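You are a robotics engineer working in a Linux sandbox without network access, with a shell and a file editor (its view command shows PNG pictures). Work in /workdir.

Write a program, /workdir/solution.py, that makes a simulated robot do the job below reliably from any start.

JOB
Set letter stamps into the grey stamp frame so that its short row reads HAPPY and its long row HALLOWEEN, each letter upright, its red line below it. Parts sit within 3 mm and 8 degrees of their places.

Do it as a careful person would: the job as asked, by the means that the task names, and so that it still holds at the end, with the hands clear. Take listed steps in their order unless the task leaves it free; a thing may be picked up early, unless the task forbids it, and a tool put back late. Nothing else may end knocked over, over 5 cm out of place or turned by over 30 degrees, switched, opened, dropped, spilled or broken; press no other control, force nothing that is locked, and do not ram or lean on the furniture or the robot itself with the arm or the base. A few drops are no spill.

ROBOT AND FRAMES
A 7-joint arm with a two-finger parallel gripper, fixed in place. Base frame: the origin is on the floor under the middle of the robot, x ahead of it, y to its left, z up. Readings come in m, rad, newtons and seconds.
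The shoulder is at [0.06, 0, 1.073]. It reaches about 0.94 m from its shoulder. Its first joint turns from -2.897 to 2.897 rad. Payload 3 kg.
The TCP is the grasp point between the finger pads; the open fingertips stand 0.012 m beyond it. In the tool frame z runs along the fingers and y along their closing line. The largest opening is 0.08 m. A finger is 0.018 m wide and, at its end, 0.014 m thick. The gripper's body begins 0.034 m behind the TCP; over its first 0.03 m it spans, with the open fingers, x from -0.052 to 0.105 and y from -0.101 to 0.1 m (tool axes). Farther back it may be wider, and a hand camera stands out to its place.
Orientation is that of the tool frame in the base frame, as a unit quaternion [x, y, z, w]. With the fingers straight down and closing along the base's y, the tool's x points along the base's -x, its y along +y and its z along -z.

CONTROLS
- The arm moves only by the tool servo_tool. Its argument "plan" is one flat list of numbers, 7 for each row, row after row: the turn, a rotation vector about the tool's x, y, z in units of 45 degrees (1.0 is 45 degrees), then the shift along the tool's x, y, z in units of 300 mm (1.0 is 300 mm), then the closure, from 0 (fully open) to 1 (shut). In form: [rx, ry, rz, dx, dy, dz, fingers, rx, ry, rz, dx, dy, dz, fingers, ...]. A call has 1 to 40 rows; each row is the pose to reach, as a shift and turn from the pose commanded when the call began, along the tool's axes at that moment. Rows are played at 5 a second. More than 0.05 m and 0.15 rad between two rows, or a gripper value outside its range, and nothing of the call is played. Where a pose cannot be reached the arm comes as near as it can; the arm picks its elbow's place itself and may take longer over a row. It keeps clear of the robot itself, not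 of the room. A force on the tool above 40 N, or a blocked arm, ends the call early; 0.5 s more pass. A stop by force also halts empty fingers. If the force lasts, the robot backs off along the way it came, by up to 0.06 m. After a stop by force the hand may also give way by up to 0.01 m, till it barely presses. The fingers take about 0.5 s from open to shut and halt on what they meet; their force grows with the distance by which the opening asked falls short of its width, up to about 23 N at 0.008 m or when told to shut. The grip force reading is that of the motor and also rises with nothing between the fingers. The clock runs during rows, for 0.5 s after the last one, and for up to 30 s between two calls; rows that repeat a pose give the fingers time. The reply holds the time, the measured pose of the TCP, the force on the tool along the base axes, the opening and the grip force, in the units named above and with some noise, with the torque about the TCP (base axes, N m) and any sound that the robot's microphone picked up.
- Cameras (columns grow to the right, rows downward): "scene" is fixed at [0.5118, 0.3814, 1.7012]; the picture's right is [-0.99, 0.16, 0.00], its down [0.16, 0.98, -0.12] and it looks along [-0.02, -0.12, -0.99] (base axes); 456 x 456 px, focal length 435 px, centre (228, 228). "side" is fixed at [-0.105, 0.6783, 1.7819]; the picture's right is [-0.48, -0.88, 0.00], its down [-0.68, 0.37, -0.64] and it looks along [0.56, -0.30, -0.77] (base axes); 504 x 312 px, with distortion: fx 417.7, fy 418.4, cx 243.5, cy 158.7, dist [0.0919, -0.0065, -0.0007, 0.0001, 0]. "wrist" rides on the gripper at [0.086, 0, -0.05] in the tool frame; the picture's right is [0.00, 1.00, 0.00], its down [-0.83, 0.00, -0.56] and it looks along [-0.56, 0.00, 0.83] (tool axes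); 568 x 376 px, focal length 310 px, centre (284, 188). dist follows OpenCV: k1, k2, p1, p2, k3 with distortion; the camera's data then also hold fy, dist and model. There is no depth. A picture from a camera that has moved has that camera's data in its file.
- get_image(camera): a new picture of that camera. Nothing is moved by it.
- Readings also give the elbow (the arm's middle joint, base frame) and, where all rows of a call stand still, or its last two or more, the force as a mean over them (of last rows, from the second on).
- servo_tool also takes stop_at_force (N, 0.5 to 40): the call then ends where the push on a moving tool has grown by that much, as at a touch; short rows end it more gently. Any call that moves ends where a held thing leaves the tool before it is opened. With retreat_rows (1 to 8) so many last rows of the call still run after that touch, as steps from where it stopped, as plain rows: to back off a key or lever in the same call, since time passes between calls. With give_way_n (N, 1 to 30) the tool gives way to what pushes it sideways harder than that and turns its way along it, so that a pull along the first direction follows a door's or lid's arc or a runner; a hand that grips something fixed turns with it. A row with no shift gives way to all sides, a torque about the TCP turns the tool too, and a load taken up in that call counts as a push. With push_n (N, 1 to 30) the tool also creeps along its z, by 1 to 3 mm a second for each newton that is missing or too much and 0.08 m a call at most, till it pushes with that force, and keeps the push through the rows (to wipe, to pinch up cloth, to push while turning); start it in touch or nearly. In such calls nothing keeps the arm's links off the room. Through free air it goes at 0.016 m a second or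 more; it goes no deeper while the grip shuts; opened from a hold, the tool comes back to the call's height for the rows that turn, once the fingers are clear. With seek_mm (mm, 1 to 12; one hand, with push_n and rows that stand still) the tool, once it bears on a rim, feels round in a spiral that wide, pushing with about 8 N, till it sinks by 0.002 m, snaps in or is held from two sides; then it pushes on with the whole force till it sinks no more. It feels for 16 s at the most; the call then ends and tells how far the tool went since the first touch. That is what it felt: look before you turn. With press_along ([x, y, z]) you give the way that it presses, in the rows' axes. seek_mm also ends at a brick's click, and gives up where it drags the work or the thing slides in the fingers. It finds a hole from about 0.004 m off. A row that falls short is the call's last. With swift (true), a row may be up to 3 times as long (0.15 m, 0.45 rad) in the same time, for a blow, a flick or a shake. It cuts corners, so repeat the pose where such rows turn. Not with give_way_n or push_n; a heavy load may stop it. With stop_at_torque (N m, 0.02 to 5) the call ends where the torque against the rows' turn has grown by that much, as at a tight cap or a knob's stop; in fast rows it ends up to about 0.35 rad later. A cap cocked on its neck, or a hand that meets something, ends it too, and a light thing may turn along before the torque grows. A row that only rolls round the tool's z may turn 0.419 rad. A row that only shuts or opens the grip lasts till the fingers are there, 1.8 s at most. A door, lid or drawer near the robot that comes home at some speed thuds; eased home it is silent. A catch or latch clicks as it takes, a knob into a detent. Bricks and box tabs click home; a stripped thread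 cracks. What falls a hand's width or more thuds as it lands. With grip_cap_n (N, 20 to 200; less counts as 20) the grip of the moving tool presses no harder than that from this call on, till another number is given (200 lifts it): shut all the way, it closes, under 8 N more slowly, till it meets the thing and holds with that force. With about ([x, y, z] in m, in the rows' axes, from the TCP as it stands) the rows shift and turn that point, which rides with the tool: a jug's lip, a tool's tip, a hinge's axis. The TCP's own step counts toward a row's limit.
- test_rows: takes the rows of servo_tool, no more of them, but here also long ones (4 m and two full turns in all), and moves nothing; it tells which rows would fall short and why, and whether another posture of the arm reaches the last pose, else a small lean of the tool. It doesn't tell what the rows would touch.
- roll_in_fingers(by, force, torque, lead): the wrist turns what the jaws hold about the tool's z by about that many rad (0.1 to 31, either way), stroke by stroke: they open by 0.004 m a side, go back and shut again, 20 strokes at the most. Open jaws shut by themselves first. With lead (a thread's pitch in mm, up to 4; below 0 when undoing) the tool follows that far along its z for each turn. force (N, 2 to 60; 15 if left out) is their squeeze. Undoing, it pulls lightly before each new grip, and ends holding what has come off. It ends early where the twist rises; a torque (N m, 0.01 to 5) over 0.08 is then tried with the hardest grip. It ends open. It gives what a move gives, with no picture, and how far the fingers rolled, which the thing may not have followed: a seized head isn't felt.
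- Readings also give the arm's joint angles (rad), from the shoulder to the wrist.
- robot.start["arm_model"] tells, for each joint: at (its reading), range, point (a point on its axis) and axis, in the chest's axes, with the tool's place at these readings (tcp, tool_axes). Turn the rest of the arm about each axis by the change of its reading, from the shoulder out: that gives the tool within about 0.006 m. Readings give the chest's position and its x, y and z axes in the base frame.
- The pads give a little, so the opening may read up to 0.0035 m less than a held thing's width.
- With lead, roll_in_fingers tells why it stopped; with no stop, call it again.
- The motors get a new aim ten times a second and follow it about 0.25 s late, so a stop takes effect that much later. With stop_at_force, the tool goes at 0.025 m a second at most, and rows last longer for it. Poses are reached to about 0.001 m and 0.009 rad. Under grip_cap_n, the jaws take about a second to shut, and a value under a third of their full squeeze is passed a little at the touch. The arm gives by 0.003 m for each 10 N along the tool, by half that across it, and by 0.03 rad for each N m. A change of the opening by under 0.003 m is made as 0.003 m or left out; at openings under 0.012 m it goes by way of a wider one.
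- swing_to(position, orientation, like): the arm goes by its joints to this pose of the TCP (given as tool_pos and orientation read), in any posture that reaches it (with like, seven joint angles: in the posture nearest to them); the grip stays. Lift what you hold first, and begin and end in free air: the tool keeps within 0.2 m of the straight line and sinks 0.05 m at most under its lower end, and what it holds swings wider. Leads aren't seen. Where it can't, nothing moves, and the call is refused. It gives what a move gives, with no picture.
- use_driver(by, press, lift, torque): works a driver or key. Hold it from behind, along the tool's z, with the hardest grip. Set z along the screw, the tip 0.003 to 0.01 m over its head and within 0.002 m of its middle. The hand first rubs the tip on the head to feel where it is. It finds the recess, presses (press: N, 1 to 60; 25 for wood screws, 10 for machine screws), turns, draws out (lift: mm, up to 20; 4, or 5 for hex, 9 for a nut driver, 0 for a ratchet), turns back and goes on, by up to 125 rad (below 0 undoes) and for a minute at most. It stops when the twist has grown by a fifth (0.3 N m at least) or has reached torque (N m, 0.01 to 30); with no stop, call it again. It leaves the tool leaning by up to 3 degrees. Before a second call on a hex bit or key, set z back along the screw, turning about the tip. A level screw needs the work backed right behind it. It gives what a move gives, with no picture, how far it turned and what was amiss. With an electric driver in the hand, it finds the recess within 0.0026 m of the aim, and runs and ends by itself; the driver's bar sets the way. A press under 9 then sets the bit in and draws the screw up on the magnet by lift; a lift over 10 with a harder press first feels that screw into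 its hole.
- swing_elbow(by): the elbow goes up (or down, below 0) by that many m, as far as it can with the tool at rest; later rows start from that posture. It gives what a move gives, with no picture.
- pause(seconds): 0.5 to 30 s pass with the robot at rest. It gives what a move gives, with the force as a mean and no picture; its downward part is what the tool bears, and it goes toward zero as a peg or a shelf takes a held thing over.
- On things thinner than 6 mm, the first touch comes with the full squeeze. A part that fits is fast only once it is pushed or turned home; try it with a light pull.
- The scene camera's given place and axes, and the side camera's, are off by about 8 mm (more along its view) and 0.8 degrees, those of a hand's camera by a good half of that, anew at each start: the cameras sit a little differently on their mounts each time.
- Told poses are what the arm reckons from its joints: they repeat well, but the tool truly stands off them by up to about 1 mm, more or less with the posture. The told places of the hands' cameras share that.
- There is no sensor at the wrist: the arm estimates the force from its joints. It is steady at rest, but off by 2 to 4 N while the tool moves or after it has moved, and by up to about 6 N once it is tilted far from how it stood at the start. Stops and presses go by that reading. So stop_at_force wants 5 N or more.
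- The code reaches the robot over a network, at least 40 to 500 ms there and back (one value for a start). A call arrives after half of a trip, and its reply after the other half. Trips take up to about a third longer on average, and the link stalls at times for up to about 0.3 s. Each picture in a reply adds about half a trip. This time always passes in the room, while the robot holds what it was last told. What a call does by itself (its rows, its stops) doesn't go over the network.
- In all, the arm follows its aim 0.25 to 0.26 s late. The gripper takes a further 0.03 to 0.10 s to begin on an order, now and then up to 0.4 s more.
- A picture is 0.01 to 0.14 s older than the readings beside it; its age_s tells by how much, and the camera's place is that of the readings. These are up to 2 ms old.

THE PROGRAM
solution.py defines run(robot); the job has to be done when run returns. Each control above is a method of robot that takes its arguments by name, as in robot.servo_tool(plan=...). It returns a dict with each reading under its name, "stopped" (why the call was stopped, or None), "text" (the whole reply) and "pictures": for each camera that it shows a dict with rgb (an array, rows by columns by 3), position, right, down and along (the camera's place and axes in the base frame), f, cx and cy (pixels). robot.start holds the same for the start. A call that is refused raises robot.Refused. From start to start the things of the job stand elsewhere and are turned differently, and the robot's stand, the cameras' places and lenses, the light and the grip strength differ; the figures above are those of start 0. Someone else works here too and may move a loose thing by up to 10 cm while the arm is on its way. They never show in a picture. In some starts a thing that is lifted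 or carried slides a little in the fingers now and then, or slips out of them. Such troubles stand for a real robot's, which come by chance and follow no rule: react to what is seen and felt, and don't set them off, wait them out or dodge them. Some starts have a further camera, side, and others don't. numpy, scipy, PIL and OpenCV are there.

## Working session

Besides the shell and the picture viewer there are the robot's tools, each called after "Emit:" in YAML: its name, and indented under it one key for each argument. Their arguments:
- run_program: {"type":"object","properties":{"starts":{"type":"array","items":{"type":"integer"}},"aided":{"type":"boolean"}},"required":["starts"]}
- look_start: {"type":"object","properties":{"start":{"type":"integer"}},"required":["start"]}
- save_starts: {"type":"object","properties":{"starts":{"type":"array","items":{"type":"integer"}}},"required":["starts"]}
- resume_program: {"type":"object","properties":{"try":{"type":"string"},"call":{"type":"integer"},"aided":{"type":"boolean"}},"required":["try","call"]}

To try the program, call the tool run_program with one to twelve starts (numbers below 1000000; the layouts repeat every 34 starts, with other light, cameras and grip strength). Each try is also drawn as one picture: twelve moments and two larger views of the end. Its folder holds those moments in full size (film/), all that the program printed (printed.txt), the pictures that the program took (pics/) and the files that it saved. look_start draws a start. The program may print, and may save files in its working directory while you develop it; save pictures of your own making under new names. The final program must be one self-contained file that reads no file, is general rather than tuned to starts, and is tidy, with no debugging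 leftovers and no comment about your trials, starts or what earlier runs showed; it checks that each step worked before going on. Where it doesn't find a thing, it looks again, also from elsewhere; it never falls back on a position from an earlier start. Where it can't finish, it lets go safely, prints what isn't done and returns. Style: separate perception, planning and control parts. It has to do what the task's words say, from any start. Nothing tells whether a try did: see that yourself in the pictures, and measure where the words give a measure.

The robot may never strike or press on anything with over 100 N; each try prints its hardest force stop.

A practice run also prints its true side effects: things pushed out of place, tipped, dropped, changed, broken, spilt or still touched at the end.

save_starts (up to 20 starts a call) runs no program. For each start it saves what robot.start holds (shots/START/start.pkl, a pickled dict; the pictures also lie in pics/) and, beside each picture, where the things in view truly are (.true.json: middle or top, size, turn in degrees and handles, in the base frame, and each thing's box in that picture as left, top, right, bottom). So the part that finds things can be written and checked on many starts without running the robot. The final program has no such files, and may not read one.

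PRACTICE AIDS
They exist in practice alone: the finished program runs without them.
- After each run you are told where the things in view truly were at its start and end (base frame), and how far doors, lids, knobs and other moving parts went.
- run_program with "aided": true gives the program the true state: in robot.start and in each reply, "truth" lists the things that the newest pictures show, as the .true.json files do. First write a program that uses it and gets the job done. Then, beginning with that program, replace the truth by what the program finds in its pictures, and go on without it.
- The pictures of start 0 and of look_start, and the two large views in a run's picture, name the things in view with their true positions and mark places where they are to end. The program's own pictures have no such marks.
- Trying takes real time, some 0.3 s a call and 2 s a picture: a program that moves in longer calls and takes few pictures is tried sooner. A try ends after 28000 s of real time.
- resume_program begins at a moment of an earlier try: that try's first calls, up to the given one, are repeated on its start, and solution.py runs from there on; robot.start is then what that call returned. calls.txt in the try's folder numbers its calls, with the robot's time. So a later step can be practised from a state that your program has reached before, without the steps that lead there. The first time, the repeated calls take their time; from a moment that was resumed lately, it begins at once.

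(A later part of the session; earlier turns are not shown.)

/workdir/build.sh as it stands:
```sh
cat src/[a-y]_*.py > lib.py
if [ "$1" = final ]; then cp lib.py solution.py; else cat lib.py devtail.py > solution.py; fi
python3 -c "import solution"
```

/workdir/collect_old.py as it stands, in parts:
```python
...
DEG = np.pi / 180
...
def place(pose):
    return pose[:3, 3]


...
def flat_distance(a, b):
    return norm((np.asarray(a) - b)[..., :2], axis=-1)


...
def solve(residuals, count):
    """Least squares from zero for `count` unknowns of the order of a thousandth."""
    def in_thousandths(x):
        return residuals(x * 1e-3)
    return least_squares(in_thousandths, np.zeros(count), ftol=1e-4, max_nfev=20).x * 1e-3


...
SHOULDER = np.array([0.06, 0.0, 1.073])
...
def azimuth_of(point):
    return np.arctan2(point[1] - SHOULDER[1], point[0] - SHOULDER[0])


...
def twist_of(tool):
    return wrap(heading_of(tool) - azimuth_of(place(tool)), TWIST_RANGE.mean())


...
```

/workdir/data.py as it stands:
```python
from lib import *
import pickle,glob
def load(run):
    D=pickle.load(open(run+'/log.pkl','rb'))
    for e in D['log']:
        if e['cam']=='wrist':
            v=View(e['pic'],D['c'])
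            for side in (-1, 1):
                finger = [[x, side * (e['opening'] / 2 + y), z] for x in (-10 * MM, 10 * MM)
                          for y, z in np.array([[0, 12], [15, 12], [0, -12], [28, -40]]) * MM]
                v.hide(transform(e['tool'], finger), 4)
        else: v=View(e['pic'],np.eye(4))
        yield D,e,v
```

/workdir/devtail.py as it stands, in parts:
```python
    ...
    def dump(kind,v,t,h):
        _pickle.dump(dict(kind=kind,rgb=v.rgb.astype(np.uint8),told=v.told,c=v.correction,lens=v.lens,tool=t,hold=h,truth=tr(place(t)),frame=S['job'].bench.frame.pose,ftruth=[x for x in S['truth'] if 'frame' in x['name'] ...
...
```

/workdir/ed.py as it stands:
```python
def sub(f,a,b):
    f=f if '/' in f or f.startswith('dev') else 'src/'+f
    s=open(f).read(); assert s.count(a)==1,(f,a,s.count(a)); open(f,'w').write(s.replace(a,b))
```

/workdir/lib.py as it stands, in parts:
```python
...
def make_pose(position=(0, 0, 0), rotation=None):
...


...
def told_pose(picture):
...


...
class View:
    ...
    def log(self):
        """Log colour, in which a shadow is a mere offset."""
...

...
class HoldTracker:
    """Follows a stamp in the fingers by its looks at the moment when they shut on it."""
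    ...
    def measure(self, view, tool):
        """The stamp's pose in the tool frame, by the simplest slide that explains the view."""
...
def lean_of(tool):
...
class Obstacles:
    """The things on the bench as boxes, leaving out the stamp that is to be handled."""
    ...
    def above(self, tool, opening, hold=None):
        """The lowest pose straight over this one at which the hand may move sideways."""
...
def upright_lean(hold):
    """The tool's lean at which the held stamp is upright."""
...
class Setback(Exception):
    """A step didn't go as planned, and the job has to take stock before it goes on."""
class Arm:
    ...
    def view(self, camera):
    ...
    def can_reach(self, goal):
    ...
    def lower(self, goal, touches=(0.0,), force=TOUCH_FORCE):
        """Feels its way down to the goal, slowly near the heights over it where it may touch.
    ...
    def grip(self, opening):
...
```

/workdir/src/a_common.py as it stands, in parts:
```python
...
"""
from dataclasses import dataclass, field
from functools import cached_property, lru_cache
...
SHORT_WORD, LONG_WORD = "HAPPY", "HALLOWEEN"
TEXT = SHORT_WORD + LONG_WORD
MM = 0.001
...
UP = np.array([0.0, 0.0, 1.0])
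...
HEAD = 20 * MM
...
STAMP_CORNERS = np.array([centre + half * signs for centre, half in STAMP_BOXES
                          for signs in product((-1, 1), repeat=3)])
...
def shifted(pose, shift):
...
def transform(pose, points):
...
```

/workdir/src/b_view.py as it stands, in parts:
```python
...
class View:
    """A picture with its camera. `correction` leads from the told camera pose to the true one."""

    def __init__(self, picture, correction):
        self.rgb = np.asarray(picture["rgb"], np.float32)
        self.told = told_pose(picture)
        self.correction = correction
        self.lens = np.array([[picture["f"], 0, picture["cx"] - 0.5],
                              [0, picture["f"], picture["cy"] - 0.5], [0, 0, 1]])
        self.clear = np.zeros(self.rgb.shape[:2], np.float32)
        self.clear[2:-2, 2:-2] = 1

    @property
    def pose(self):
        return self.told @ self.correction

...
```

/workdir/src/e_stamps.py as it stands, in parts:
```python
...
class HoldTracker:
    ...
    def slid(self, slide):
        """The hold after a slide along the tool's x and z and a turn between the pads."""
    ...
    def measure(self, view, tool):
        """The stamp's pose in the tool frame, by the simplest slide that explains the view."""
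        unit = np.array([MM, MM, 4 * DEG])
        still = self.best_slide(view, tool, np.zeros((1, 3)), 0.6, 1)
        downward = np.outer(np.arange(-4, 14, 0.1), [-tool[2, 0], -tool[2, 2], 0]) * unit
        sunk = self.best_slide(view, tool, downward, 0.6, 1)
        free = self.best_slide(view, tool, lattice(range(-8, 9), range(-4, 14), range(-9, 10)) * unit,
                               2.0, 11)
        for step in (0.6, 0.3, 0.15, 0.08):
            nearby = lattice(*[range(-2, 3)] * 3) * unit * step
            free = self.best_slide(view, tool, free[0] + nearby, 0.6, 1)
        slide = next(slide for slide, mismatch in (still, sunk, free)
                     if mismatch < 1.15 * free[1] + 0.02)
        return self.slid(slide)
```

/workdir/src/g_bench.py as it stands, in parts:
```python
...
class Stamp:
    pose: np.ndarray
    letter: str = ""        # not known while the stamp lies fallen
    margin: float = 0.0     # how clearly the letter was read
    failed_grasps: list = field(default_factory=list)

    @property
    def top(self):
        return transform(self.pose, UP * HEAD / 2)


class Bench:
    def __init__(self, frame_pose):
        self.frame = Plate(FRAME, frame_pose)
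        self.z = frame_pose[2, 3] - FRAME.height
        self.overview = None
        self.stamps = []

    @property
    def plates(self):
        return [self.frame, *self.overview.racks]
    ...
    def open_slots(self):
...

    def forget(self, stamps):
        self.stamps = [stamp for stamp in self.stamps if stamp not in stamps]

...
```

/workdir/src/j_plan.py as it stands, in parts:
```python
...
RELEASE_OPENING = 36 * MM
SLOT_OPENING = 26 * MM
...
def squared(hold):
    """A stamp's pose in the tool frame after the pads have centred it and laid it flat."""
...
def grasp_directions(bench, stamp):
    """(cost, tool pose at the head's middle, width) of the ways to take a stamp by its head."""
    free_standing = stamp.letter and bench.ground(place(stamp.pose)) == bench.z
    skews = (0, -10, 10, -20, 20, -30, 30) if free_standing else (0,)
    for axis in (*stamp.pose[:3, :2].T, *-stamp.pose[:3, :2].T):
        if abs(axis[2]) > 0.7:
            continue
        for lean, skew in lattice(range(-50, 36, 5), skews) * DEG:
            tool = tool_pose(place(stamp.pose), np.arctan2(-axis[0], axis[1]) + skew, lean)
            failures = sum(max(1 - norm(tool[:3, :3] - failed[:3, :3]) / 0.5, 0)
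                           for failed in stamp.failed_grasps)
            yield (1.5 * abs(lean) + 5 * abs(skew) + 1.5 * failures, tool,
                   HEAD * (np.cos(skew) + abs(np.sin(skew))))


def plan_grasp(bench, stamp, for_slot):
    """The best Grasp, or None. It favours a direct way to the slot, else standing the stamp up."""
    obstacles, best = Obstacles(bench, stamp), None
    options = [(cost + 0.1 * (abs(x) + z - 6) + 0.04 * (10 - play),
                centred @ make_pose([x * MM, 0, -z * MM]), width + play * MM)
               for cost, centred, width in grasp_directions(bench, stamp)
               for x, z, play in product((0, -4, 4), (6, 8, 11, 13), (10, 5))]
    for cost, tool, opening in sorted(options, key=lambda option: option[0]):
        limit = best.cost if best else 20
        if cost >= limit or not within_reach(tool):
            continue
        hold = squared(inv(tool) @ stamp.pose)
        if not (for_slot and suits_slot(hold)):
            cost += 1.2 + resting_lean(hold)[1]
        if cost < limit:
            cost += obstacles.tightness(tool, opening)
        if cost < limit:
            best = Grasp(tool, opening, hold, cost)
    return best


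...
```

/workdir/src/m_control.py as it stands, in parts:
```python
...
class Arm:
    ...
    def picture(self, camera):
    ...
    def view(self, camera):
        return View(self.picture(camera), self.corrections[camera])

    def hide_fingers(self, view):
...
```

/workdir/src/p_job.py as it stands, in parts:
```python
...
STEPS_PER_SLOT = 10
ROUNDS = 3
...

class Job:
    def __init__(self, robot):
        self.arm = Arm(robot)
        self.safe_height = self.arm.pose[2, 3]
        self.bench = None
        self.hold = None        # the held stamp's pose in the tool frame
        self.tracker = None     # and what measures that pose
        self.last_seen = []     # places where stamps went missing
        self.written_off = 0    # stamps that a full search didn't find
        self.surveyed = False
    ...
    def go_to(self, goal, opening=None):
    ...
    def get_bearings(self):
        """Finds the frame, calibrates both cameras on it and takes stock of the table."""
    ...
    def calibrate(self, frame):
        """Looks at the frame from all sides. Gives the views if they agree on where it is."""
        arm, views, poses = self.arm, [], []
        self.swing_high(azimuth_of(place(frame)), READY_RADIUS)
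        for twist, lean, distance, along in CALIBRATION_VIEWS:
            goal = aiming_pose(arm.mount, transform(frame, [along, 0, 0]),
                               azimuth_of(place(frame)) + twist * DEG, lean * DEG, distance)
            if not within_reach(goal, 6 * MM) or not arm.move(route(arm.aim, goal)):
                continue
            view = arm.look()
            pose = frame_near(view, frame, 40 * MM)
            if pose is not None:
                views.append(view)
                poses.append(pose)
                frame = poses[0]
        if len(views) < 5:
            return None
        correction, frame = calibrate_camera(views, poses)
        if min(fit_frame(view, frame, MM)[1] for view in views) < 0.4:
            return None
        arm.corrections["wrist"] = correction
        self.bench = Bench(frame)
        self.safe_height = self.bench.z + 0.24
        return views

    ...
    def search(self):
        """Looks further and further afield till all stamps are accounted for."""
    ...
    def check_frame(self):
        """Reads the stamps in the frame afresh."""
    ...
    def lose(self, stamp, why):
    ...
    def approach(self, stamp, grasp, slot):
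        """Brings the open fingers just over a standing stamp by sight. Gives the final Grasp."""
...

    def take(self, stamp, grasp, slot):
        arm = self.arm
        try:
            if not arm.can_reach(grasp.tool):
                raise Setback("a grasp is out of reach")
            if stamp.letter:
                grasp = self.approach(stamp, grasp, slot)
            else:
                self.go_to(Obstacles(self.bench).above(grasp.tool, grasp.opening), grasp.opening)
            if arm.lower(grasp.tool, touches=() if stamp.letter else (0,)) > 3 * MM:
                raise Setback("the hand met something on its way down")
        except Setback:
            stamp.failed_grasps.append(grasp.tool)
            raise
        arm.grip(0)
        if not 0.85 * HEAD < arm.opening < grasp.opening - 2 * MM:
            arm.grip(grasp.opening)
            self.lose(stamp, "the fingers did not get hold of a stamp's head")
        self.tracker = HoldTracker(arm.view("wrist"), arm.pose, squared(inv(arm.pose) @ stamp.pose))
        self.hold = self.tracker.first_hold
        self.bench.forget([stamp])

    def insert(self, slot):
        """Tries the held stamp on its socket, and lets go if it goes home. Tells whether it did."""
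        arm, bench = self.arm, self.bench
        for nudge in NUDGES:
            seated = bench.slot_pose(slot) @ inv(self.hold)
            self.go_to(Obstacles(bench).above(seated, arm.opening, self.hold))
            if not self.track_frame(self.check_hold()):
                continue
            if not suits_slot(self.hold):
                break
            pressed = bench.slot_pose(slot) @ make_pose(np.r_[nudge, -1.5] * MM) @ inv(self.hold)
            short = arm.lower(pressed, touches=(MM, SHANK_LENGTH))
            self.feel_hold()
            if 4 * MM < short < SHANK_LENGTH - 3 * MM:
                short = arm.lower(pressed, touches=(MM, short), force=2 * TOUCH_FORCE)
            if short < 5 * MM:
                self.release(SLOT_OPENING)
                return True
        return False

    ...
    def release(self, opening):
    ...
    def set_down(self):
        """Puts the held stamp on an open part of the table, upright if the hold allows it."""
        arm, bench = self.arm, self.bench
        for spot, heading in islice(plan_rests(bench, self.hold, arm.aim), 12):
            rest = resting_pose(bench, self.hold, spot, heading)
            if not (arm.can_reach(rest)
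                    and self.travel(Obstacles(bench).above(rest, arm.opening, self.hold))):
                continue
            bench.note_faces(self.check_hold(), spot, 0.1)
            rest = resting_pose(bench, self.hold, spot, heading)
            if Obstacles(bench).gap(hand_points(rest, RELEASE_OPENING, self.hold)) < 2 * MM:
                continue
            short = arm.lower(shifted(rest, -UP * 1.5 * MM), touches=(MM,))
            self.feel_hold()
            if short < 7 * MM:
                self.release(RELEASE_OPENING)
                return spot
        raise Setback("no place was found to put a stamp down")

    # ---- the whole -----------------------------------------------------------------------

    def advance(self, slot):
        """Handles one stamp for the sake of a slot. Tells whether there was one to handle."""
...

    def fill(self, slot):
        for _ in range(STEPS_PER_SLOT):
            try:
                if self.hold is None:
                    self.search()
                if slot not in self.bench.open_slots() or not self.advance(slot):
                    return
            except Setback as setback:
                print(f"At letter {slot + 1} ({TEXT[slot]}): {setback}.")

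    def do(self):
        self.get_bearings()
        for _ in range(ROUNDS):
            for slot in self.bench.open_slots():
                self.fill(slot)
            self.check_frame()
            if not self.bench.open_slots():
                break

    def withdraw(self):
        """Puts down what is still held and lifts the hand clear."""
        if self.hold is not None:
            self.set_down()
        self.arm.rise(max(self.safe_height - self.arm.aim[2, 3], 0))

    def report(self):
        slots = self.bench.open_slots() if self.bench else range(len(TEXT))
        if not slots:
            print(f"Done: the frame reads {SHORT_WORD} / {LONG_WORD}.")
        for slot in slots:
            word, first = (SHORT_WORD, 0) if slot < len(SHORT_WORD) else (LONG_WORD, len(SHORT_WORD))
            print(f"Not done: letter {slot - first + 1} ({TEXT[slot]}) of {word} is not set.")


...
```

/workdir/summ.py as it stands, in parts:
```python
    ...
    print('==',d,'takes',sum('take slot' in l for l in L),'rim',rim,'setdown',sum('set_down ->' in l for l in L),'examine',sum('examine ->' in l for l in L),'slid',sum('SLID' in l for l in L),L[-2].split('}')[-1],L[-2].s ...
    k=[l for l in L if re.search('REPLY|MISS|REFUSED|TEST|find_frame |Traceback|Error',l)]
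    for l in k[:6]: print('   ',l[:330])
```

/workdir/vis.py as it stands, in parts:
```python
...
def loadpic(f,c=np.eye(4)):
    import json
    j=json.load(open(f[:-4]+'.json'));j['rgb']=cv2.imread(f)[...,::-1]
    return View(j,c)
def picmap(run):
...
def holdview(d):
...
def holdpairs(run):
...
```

View /workdir/v/pairs.png

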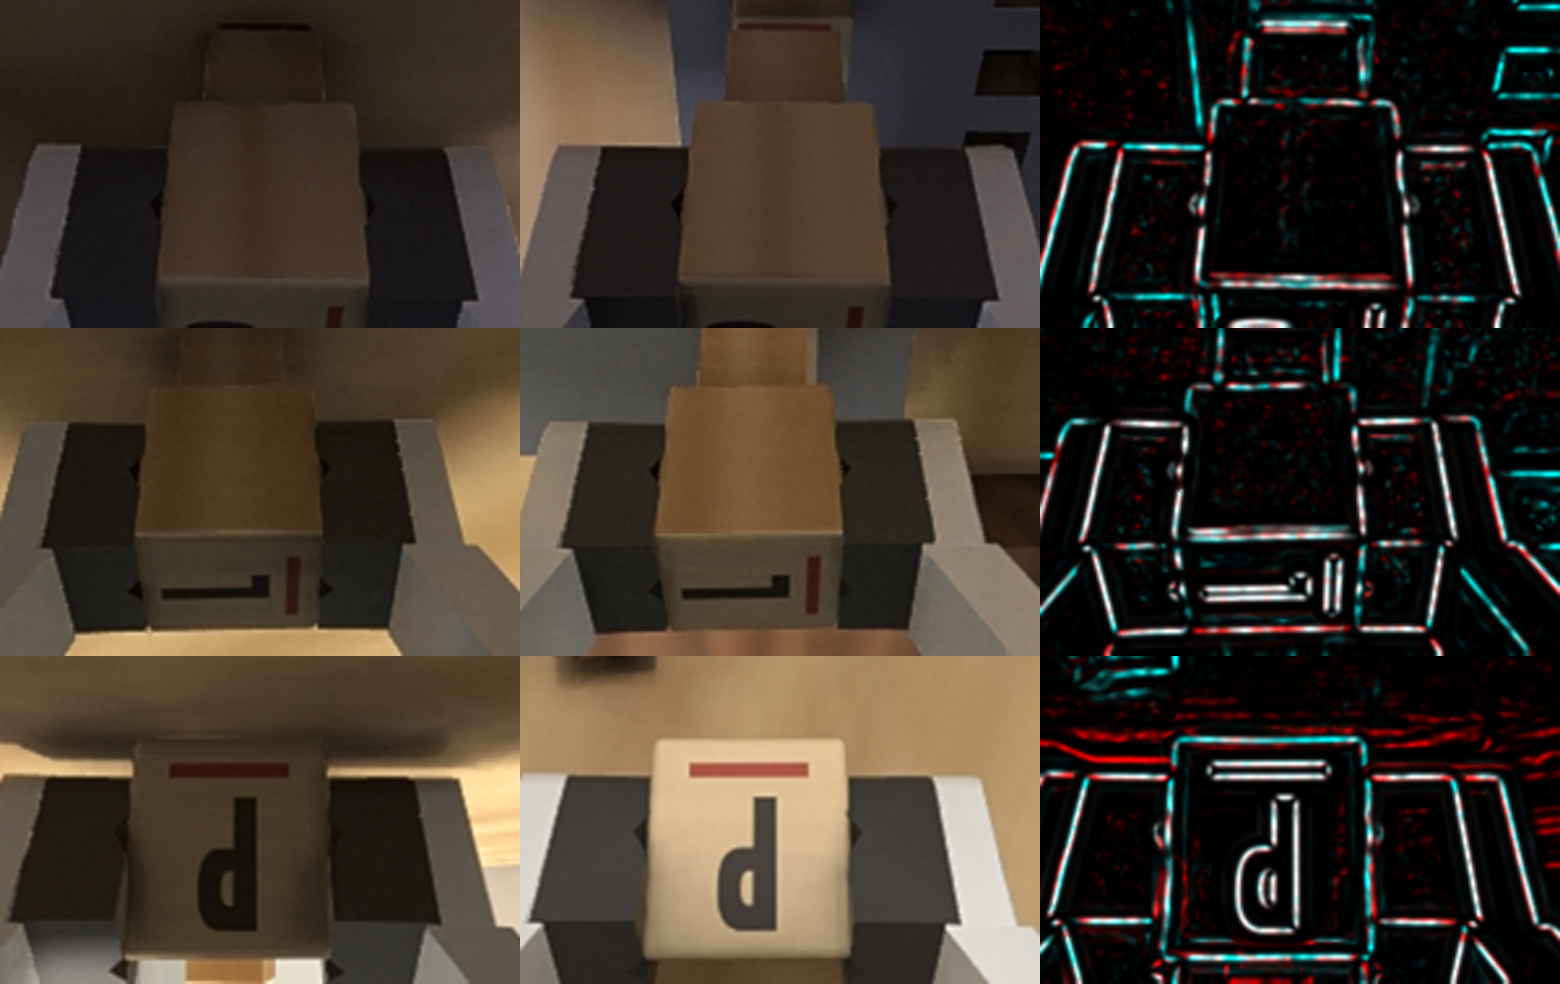

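```bash
cd /workdir && python3 - <<'E'
from vis import *
np.set_printoptions(suppress=True,linewidth=200)
for run in ('014_start19','014_start21','014_start1','014_start26','014_start20'):
    D=[pickle.load(open(f,'rb')) for f in sorted(glob.glob('runs/%s/hold_*.pkl'%run))]
    A=np.vstack([np.hstack([d['tool'][:3,:3],np.eye(3)]) for d in D]); b=np.concatenate([place(d['told'])-place(d['tool']) for d in D])
    m=np.array([.086,0,-.05]); b=b-A[:,:3]@m
    x=np.linalg.solve(A.T@A+1e-2*np.eye(6),A.T@b); r=(b-A@x).reshape(-1,3)
    print(run,(x*1000).round(2),(r.std(0)*1000).round(2), (b.reshape(-1,3).std(0)*1000).round(2))
    if run=='014_start21':
        for d,bb in list(zip(D,b.reshape(-1,3)))[:22]:
            t=d['tool']; print('  ',d['kind'],'az%.0f r%.2f tw%.0f'%(azimuth_of(place(t))/DEG,flat_distance(place(t),SHOULDER),twist_of(t)/DEG),(bb*1000).round(1),(t[:3,:3].T@bb*1000).round(1))
E
grep -n "get_image" exlib.py collect_old.py | head
```

```text
014_start19 [ 0.23  0.01 -0.56  0.34  0.53 -0.72] [0.16 0.16 0.18] [0.21 0.19 0.17]
014_start21 [ 0.2  -0.03 -0.37 -0.64  0.31 -0.63] [0.18 0.17 0.18] [0.24 0.17 0.18]
   ref az44 r0.80 tw152 [-0.3  0.3 -0.2] [-0.2 -0.4  0.2]
   cur az43 r0.74 tw92 [-0.3  0.5 -0.6] [-0.6 -0.2  0.5]
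   ref az54 r0.85 tw46 [-0.4 -0.  -0.7] [0.3 0.4 0.6]
   cur az57 r0.55 tw0 [-1.3  0.2 -0.3] [ 0.6  1.2 -0.1]
   ref az57 r0.56 tw-90 [-0.9  0.3 -0.4] [ 0.9 -0.2  0.4]
   cur az41 r0.74 tw94 [-0.2 -0.2 -0.2] [-0.   0.3  0.2]
   ref az35 r0.59 tw-56 [-0.8  0.5 -0.1] [0.9 0.1 0.1]
   cur az39 r0.74 tw96 [-0.5  0.2 -0.2] [-0.5  0.2  0.2]
   cur az39 r0.74 tw96 [-0.9  0.2 -0.3] [-0.8  0.5  0.3]
   ref az15 r0.73 tw120 [-0.2  0.3 -0.3] [-0.4 -0.1  0.3]
   cur az37 r0.75 tw98 [-0.2  0.3 -0.1] [-0.4 -0.1  0.1]
   ref az41 r0.55 tw85 [-0.6  0.2 -0.2] [-0.5  0.3  0.2]
   cur az35 r0.75 tw100 [-0.6  0.2 -0. ] [-0.5  0.3  0. ]
   ref az49 r0.53 tw199 [-0.3  0.4  0.1] [ 0.2 -0.4 -0.1]
   cur az47 r0.69 tw88 [-0.4  0.1 -0.1] [-0.4  0.2  0.1]
   ref az16 r0.87 tw154 [-0.7 -0.  -0.3] [-0.8  0.1 -0.1]
   cur az29 r0.61 tw180 [-0.8  0.7 -0. ] [-0.3 -1.  -0.1]
   ref az29 r0.62 tw0 [-0.6  0.1 -0.4] [0.5 0.4 0.4]
   cur az45 r0.69 tw90 [-0.6  0.4 -0.2] [-0.7  0.1  0.2]
   ref az41 r0.51 tw-42 [-0.9  0.4 -0.5] [0.9 0.4 0.5]
   cur az43 r0.69 tw92 [-0.7  0.3 -0.2] [-0.7  0.3  0.2]
   ref az17 r0.77 tw118 [-0.4  0.2 -0.3] [-0.4  0.2  0.3]
014_start1 [ 0.26 -0.03 -0.36  0.29  0.77 -0.7 ] [0.19 0.21 0.17] [0.25 0.25 0.18]
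014_start26 [ 0.23 -0.   -0.59  0.79 -0.27 -0.91] [0.16 0.17 0.18] [0.18 0.19 0.18]
014_start20 [ 0.22 -0.02 -0.42  0.47  0.31 -0.51] [0.17 0.21 0.14] [0.2  0.24 0.15]
exlib.py:26:        r=s.robot.get_image(camera=cam)
collect_old.py:533:        return self.robot.get_image(camera=camera)["pictures"][camera]
collect_old.py:577:        r=robot.get_image(camera=camera)
```

```bash
cd /workdir && sed -n 24,32p exlib.py; sed -n 575,582p collect_old.py; grep -rn "dict_keys" runs/*/printed.txt | head -3 | cut -c1-400; head -c 600 runs/002_start1/printed.txt
```

```text
    def look(s,cam='wrist'):
        t=time.time()
        r=s.robot.get_image(camera=cam)
        print('look',len(s.log),r.get('clock'),'real %.1f'%(time.time()-t))
        s.log.append(r); return r
    def save(s): pickle.dump(s.log,open('log.pkl','wb'))
    arm=Arm(robot); log=[]; truth={}
    def picture(camera):
        r=robot.get_image(camera=camera)
        for t in r['truth']: truth[t['name'],tuple(t['centre'])]=t
        log.append(dict(cam=camera,pic=r['pictures'][camera],truth=r['truth'],tool=arm.pose,opening=arm.opening,tag=tag[0]))
        return r['pictures'][camera]
    arm.picture=picture; tag=['scene']
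    v=arm.look('scene')head: cannot open 'runs/002_start1/printed.txt' for reading: No such file or directory
```

```bash
cd /workdir && ls runs/00[2-69]*/ | head -40 | tr '\n' ' '; python3 - <<'E'
import pickle,glob,numpy as np
from lib import *
for f in glob.glob('runs/00[2-6]*/log.pkl'):
    L=pickle.load(open(f,'rb'))
    print(f,len(L))
    prev=None
    for r in L[:8]:
        if isinstance(r,dict):
            print('  ',[k for k in r][:20] if r.get('pictures') else '', r.get('tool_pos'),r.get('orientation'),r.get('clock'))
    break
for i in range(0,34,4):
    d=pickle.load(open('shots/%d/start.pkl'%i,'rb'));t=make_pose(d['tool_pos'],Rotation.from_quat(d['orientation']).as_matrix())
    print(np.round(place(inv(t)@told_pose(d['pictures']['wrist']))*1000,1),np.round((np.array(d['arm_model']['tcp'])+[0,0,1.073]-d['tool_pos'])*1000,1))
E
```

```text
runs/002_start1/: pics  runs/004_start0/: calls.txt film film.png log.pkl pics printed.txt solution.py  runs/005_start0/: calls.txt film film.png log.pkl pics printed.txt solution.py  runs/006_start22/: calls.txt film film.png log.pkl pics printed.txt solution.py  runs/009_start0/: calls.txt corr.npy film film.png pics printed.txt solution.py trace.txt runs/006_start22/log.pkl 14
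   ['stopped', 'text', 'taken', 'truth', 'pictures', 'state'] None None None
   ['stopped', 'text', 'taken', 'truth', 'pictures', 'state'] None None None
   ['stopped', 'text', 'taken', 'truth', 'pictures', 'state'] None None None
   ['stopped', 'text', 'taken', 'truth', 'pictures', 'state'] None None None
   ['stopped', 'text', 'taken', 'truth', 'pictures', 'state'] None None None
   ['stopped', 'text', 'taken', 'truth', 'pictures', 'state'] None None None
   ['stopped', 'text', 'taken', 'truth', 'pictures', 'state'] None None None
   ['stopped', 'text', 'taken', 'truth', 'pictures', 'state'] None None None
[ 87.    0.3 -50. ] [ 0.  0. -0.]
[ 86.4  -0.8 -49.8] [0.  0.  0.1]
[ 87.   -0.4 -49.5] [-0.2 -0.1 -0.1]
[ 86.4   0.3 -49.8] [ 0.1  0.  -0.1]
[ 85.7   0.3 -49.7] [ 0.   0.  -0.2]
[ 85.5   0.4 -50.1] [0. 0. 0.]
[ 86.8  -0.1 -50.2] [ 0.1 -0.1  0. ]
[ 85.9   0.7 -49.7] [-0.2  0.1  0.1]
[ 85.6   0.5 -49.8] [0.1 0.  0.1]
```

```bash
cd /workdir && python3 - <<'E'
from ed import sub
sub('b_view.py','''    """A picture with its camera. `correction` leads from the told camera pose to the true one."""

    def __init__(self, picture, correction):
        self.rgb = np.asarray(picture["rgb"], np.float32)
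        self.told = told_pose(picture)
        self.correction = correction
''','''    """A picture with its camera. `correction` leads from the told camera pose to the true one."""

    def __init__(self, picture, told, correction):
        self.rgb = np.asarray(picture["rgb"], np.float32)
        self.told, self.correction = told, correction
''')
sub('m_control.py','''        return View(self.picture(camera), self.corrections[camera])
''','''        picture = self.picture(camera)
        told = self.pose @ self.told_mount if camera == "wrist" else told_pose(picture)
        return View(picture, told, self.corrections[camera])
''')
sub('./vis.py',"View(j,c)","View(j,told_pose(j),c)")
sub('./data.py',"View(e['pic'],D['c'])","View(e['pic'],told_pose(e['pic']),D['c'])")
sub('./data.py',"View(e['pic'],np.eye(4))","View(e['pic'],told_pose(e['pic']),np.eye(4))")
E
sh build.sh; cat > t13.py <<'E'
from vis import *
import sys
from multiprocessing import Pool
def one(run):
    P=list(holdpairs(run)); out=[]
    if run.startswith('014'):
        m=np.mean([inv(d['tool'])@d['told'] for r,c,k in P for d in (r,)],axis=0)
        for r,c,k in P:
            for d in (r,c): d['told']=d['tool']@m
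    for r,c,k in P:
        if k>2: continue
        T=HoldTracker(holdview(r),r['tool'],r['hold']); L=[]
        bs=T.best_slide
        def f(*a):
            L.append(bs(*a)); return L[-1]
        T.best_slide=f
        h=T.measure(holdview(c),c['tool'])
        tr=lambda d:min([(norm(transform(inv(d['tool']),t[1])),transform(inv(d['tool']),t[1]),t[3]) for t in d['truth']],key=lambda x:x[0],default=(0,np.zeros(3),0))
        out.append((run,c['n'],k,[L[0],L[1],L[-1]],place(h)-place(T.first_hold),(upright_lean(h)-upright_lean(T.first_hold))/DEG,tr(c)[1]-tr(r)[1],tr(c)[2],(lean_of(c['tool'])-upright_lean(T.first_hold))/DEG))
    return out
if __name__=='__main__':
    cv2.setNumThreads(1)
    R=sum(Pool(2).map(one,[d[5:] for a in sys.argv[1:] for d in sorted(glob.glob('runs/%s_start*'%a))]),[])
    pickle.dump(R,open('t13.pkl','wb')); print(len(R))
    np.set_printoptions(suppress=True,precision=1)
    for run,n,k,L,d,p,td,tilt,lean in R:
        if norm(d)>0 or abs(td).max()>2.2e-3: print(run[4:],n,k,'%.2f %.2f %.2f'%tuple(l[1] for l in L),L[2][0]/[MM,MM,DEG],'->',d[[0,2]]*1000,'%.1f'%p,'true',td[[0,2]]*1000,tilt,'%.0f'%lean)
    S=np.array([[l[1] for l in r[3]]+list(r[3][2][0]/[MM,MM,DEG]) for r in R if norm(r[4])==0])
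    np.set_printoptions(precision=2); print(np.percentile(np.c_[S[:,0],S[:,0]-S[:,2],abs(S[:,3:])],[50,90,99,100],axis=0))
E
OMP_NUM_THREADS=1 python3 t13.py 014 | tail -50
```

```text
186
start1 224 0 0.70 0.21 0.21 [-0.3  2.5 -1.3] -> [-0.   2.6] 0.0 true [0.4 3.3] 1 -0
start1 282 0 0.63 0.17 0.16 [-0.   2.4 -0.3] -> [-0.   2.4] 0.0 true [-0.6  1.9] 0 0
start19 56 2 0.15 0.15 0.14 [-0.5  0.3  0.3] -> [0. 0.] 0.0 true [1.4 0.3] 5 5
start19 85 2 0.29 0.29 0.29 [-0.1  0.4  1.3] -> [0. 0.] 0.0 true [2.3 0.7] 8 8
start19 331 1 0.17 0.16 0.16 [-0.3  0.2  0.3] -> [0. 0.] 0.0 true [2.4 0.2] 1 -0
start19 334 2 0.43 0.21 0.21 [-0.3  1.4  0.6] -> [-0.   1.1] 0.0 true [1.8 1.7] 0 0
start20 82 0 0.55 0.15 0.14 [-0.4  2.8  0.6] -> [0.  2.4] 0.0 true [-2.   2.3] 0 0
start20 110 0 0.77 0.21 0.21 [-0.1 12.1  1. ] -> [ 0.1 11.9] 0.0 true [-1.1 12.2] 1 -0
start20 324 0 0.18 0.18 0.18 [-0.7  0.4 -0.4] -> [0. 0.] 0.0 true [-2.4 -0.2] 0 0
start27 191 0 0.51 0.25 0.25 [-0.5  2.2  0.6] -> [0.  1.8] 0.0 true [1. 2.] 0 0
[[ 0.15  0.    0.2   0.13  0.32]
 [ 0.26  0.01  0.74  0.47  1.  ]
 [ 0.36  0.02  1.82  1.29  4.82]
 [ 0.38  0.03  3.38  1.99 13.48]]
```

```bash
cd /workdir && python3 - <<'E'
from ed import sub
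sub('e_stamps.py','''        slide = next(slide for slide, mismatch in (still, sunk, free)
                     if mismatch < 1.15 * free[1] + 0.02)
        return self.slid(slide)
''','''        return next(self.slid(slide) for slide, mismatch in (still, sunk, free)
                    if mismatch < free[1] + 0.08)
''')
sub('g_bench.py','''    failed_grasps: list = field(default_factory=list)
''','')
sub('a_common.py','import dataclass, field','import dataclass')
sub('g_bench.py','''        self.stamps = []

''','''        self.stamps = []
        self.failed_grasps = []

''')
sub('g_bench.py','''    def forget(self''','''    def failures_at(self, pose):
        return [tool for tool in self.failed_grasps if norm(place(tool) - place(pose)) < HEAD]

    def hopeless(self, pose):
        """Whether it is no use to try again for a stamp there."""
        return len(self.failures_at(pose)) >= 8

    def forget(self''')
sub('j_plan.py','''            failures = sum(max(1 - norm(tool[:3, :3] - failed[:3, :3]) / 0.5, 0)
                           for failed in stamp.failed_grasps)
            yield (1.5 * abs(lean) + 5 * abs(skew) + 1.5 * failures, tool,
                   HEAD * (np.cos(skew) + abs(np.sin(skew))))
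''','''            yield 1.5 * abs(lean) + 5 * abs(skew), tool, HEAD * (np.cos(skew) + abs(np.sin(skew)))


def likeness(tool, other):
    """2 for the same pose, 1 for the same direction alone, 0 for quite another direction."""
    alike = max(1 - norm(tool[:3, :3] - other[:3, :3]) / 0.5, 0)
    return alike * (1 + (norm(place(tool) - place(other)) < 3 * MM))
''')
sub('j_plan.py','''        hold = squared(inv(tool) @ stamp.pose)
''','''        hold = squared(inv(tool) @ stamp.pose)
        cost += sum(1.2 * likeness(tool, failed) for failed in bench.failures_at(stamp.pose))
''')
sub('j_plan.py','''    obstacles, best = Obstacles(bench, stamp), None
''','''    if bench.hopeless(stamp.pose):
        return None
    obstacles, best = Obstacles(bench, stamp), None
''')
sub('p_job.py',"            if pose is not None:\n                bench.stamps.append","            if pose is not None and not bench.hopeless(pose):\n                bench.stamps.append")
s=open('src/p_job.py').read()
a=s.index('    def take(self'); b=s.index('    def insert(self')
s=s[:a]+'''    def take(self, stamp, grasp, slot):
        arm, bench = self.arm, self.bench
        try:
            if not arm.can_reach(grasp.tool):
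                raise Setback("a grasp is out of reach")
            if stamp.letter:
                grasp = self.approach(stamp, grasp, slot)
            else:
                self.go_to(Obstacles(bench).above(grasp.tool, grasp.opening), grasp.opening)
            if arm.lower(grasp.tool, touches=() if stamp.letter else (0,)) > 3 * MM:
                self.lose(stamp, "the hand met something on its way down")
            arm.grip(0)
            if not 0.85 * HEAD < arm.opening < grasp.opening - 2 * MM:
                arm.grip(grasp.opening)
                self.lose(stamp, "the fingers did not get hold of a stamp's head")
        except Setback:
            bench.failed_grasps.append(grasp.tool)
            raise
        self.tracker = HoldTracker(arm.view("wrist"), arm.pose, squared(inv(arm.pose) @ stamp.pose))
        self.hold = self.tracker.first_hold
        bench.forget([stamp])

'''+s[b:]
s=s.replace('''                self.release(RELEASE_OPENING)
                return spot
        raise Setback("no place was found to put a stamp down")
''','''                self.release(RELEASE_OPENING)
                return spot
        lowest = transform(arm.aim @ self.hold, STAMP_CORNERS)[:, 2].min()
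        arm.lower(shifted(arm.aim, UP * (bench.z - lowest)), touches=np.arange(0, 0.1, 5 * MM))
        self.release(SLOT_OPENING)
        raise Setback("no open place was found to put a stamp down")
''')
a=s.index('    def fill(self'); b=s.index('    def withdraw(self')
s=s[:a]+'''    def fill(self, slot):
        for _ in range(STEPS_PER_SLOT):
            with reporting(f"At {slot_name(slot)}"):
                if self.hold is None:
                    self.search()
                if slot not in self.bench.open_slots() or not self.advance(slot):
                    return

    def do(self):
        self.get_bearings()
        for _ in range(ROUNDS):
            self.written_off = 0
            for slot in self.bench.open_slots():
                self.fill(slot)
            self.check_frame()
            if not self.bench.open_slots():
                break

'''+s[b:]
a=s.index('            word, first = ')
s=s[:a]+'''            print(f"Not done: {slot_name(slot)} is not set.")


def run(robot):
    job = Job(robot)
    for step in (job.do, job.withdraw):
        with reporting("Stopped"):
            step()
    job.report()
'''
s=s.replace('''        if self.hold is not None:
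            self.set_down()
''','''        if self.hold is not None:
            with reporting("At the end"):
                self.set_down()
''')
s=s.replace('''class Job:
''','''def slot_name(slot):
    word, first = (SHORT_WORD, 0) if slot < len(SHORT_WORD) else (LONG_WORD, len(SHORT_WORD))
    return f"letter {slot - first + 1} ({TEXT[slot]}) of {word}"


@contextmanager
def reporting(context):
    """Prints a setback and goes on."""
    try:
        yield
    except Setback as setback:
        print(f"{context}: {setback}.")


class Job:
''')
open('src/p_job.py','w').write(s)
sub('a_common.py','from dataclasses','from contextlib import contextmanager\nfrom dataclasses')
s=open('summ.py').read().replace("'REPLY|MISS|REFUSED|TEST|find_frame |Traceback|Error',l)]","'REPLY|MISS|REFUSED|TEST|find_frame |Traceback|Error',l) and 'held thing left' not in l]").replace("l[:330]","l[:200]").replace('k[:6]','k[:4]'); open('summ.py','w').write(s)
E
sh build.sh
```

```text
(no output)
```

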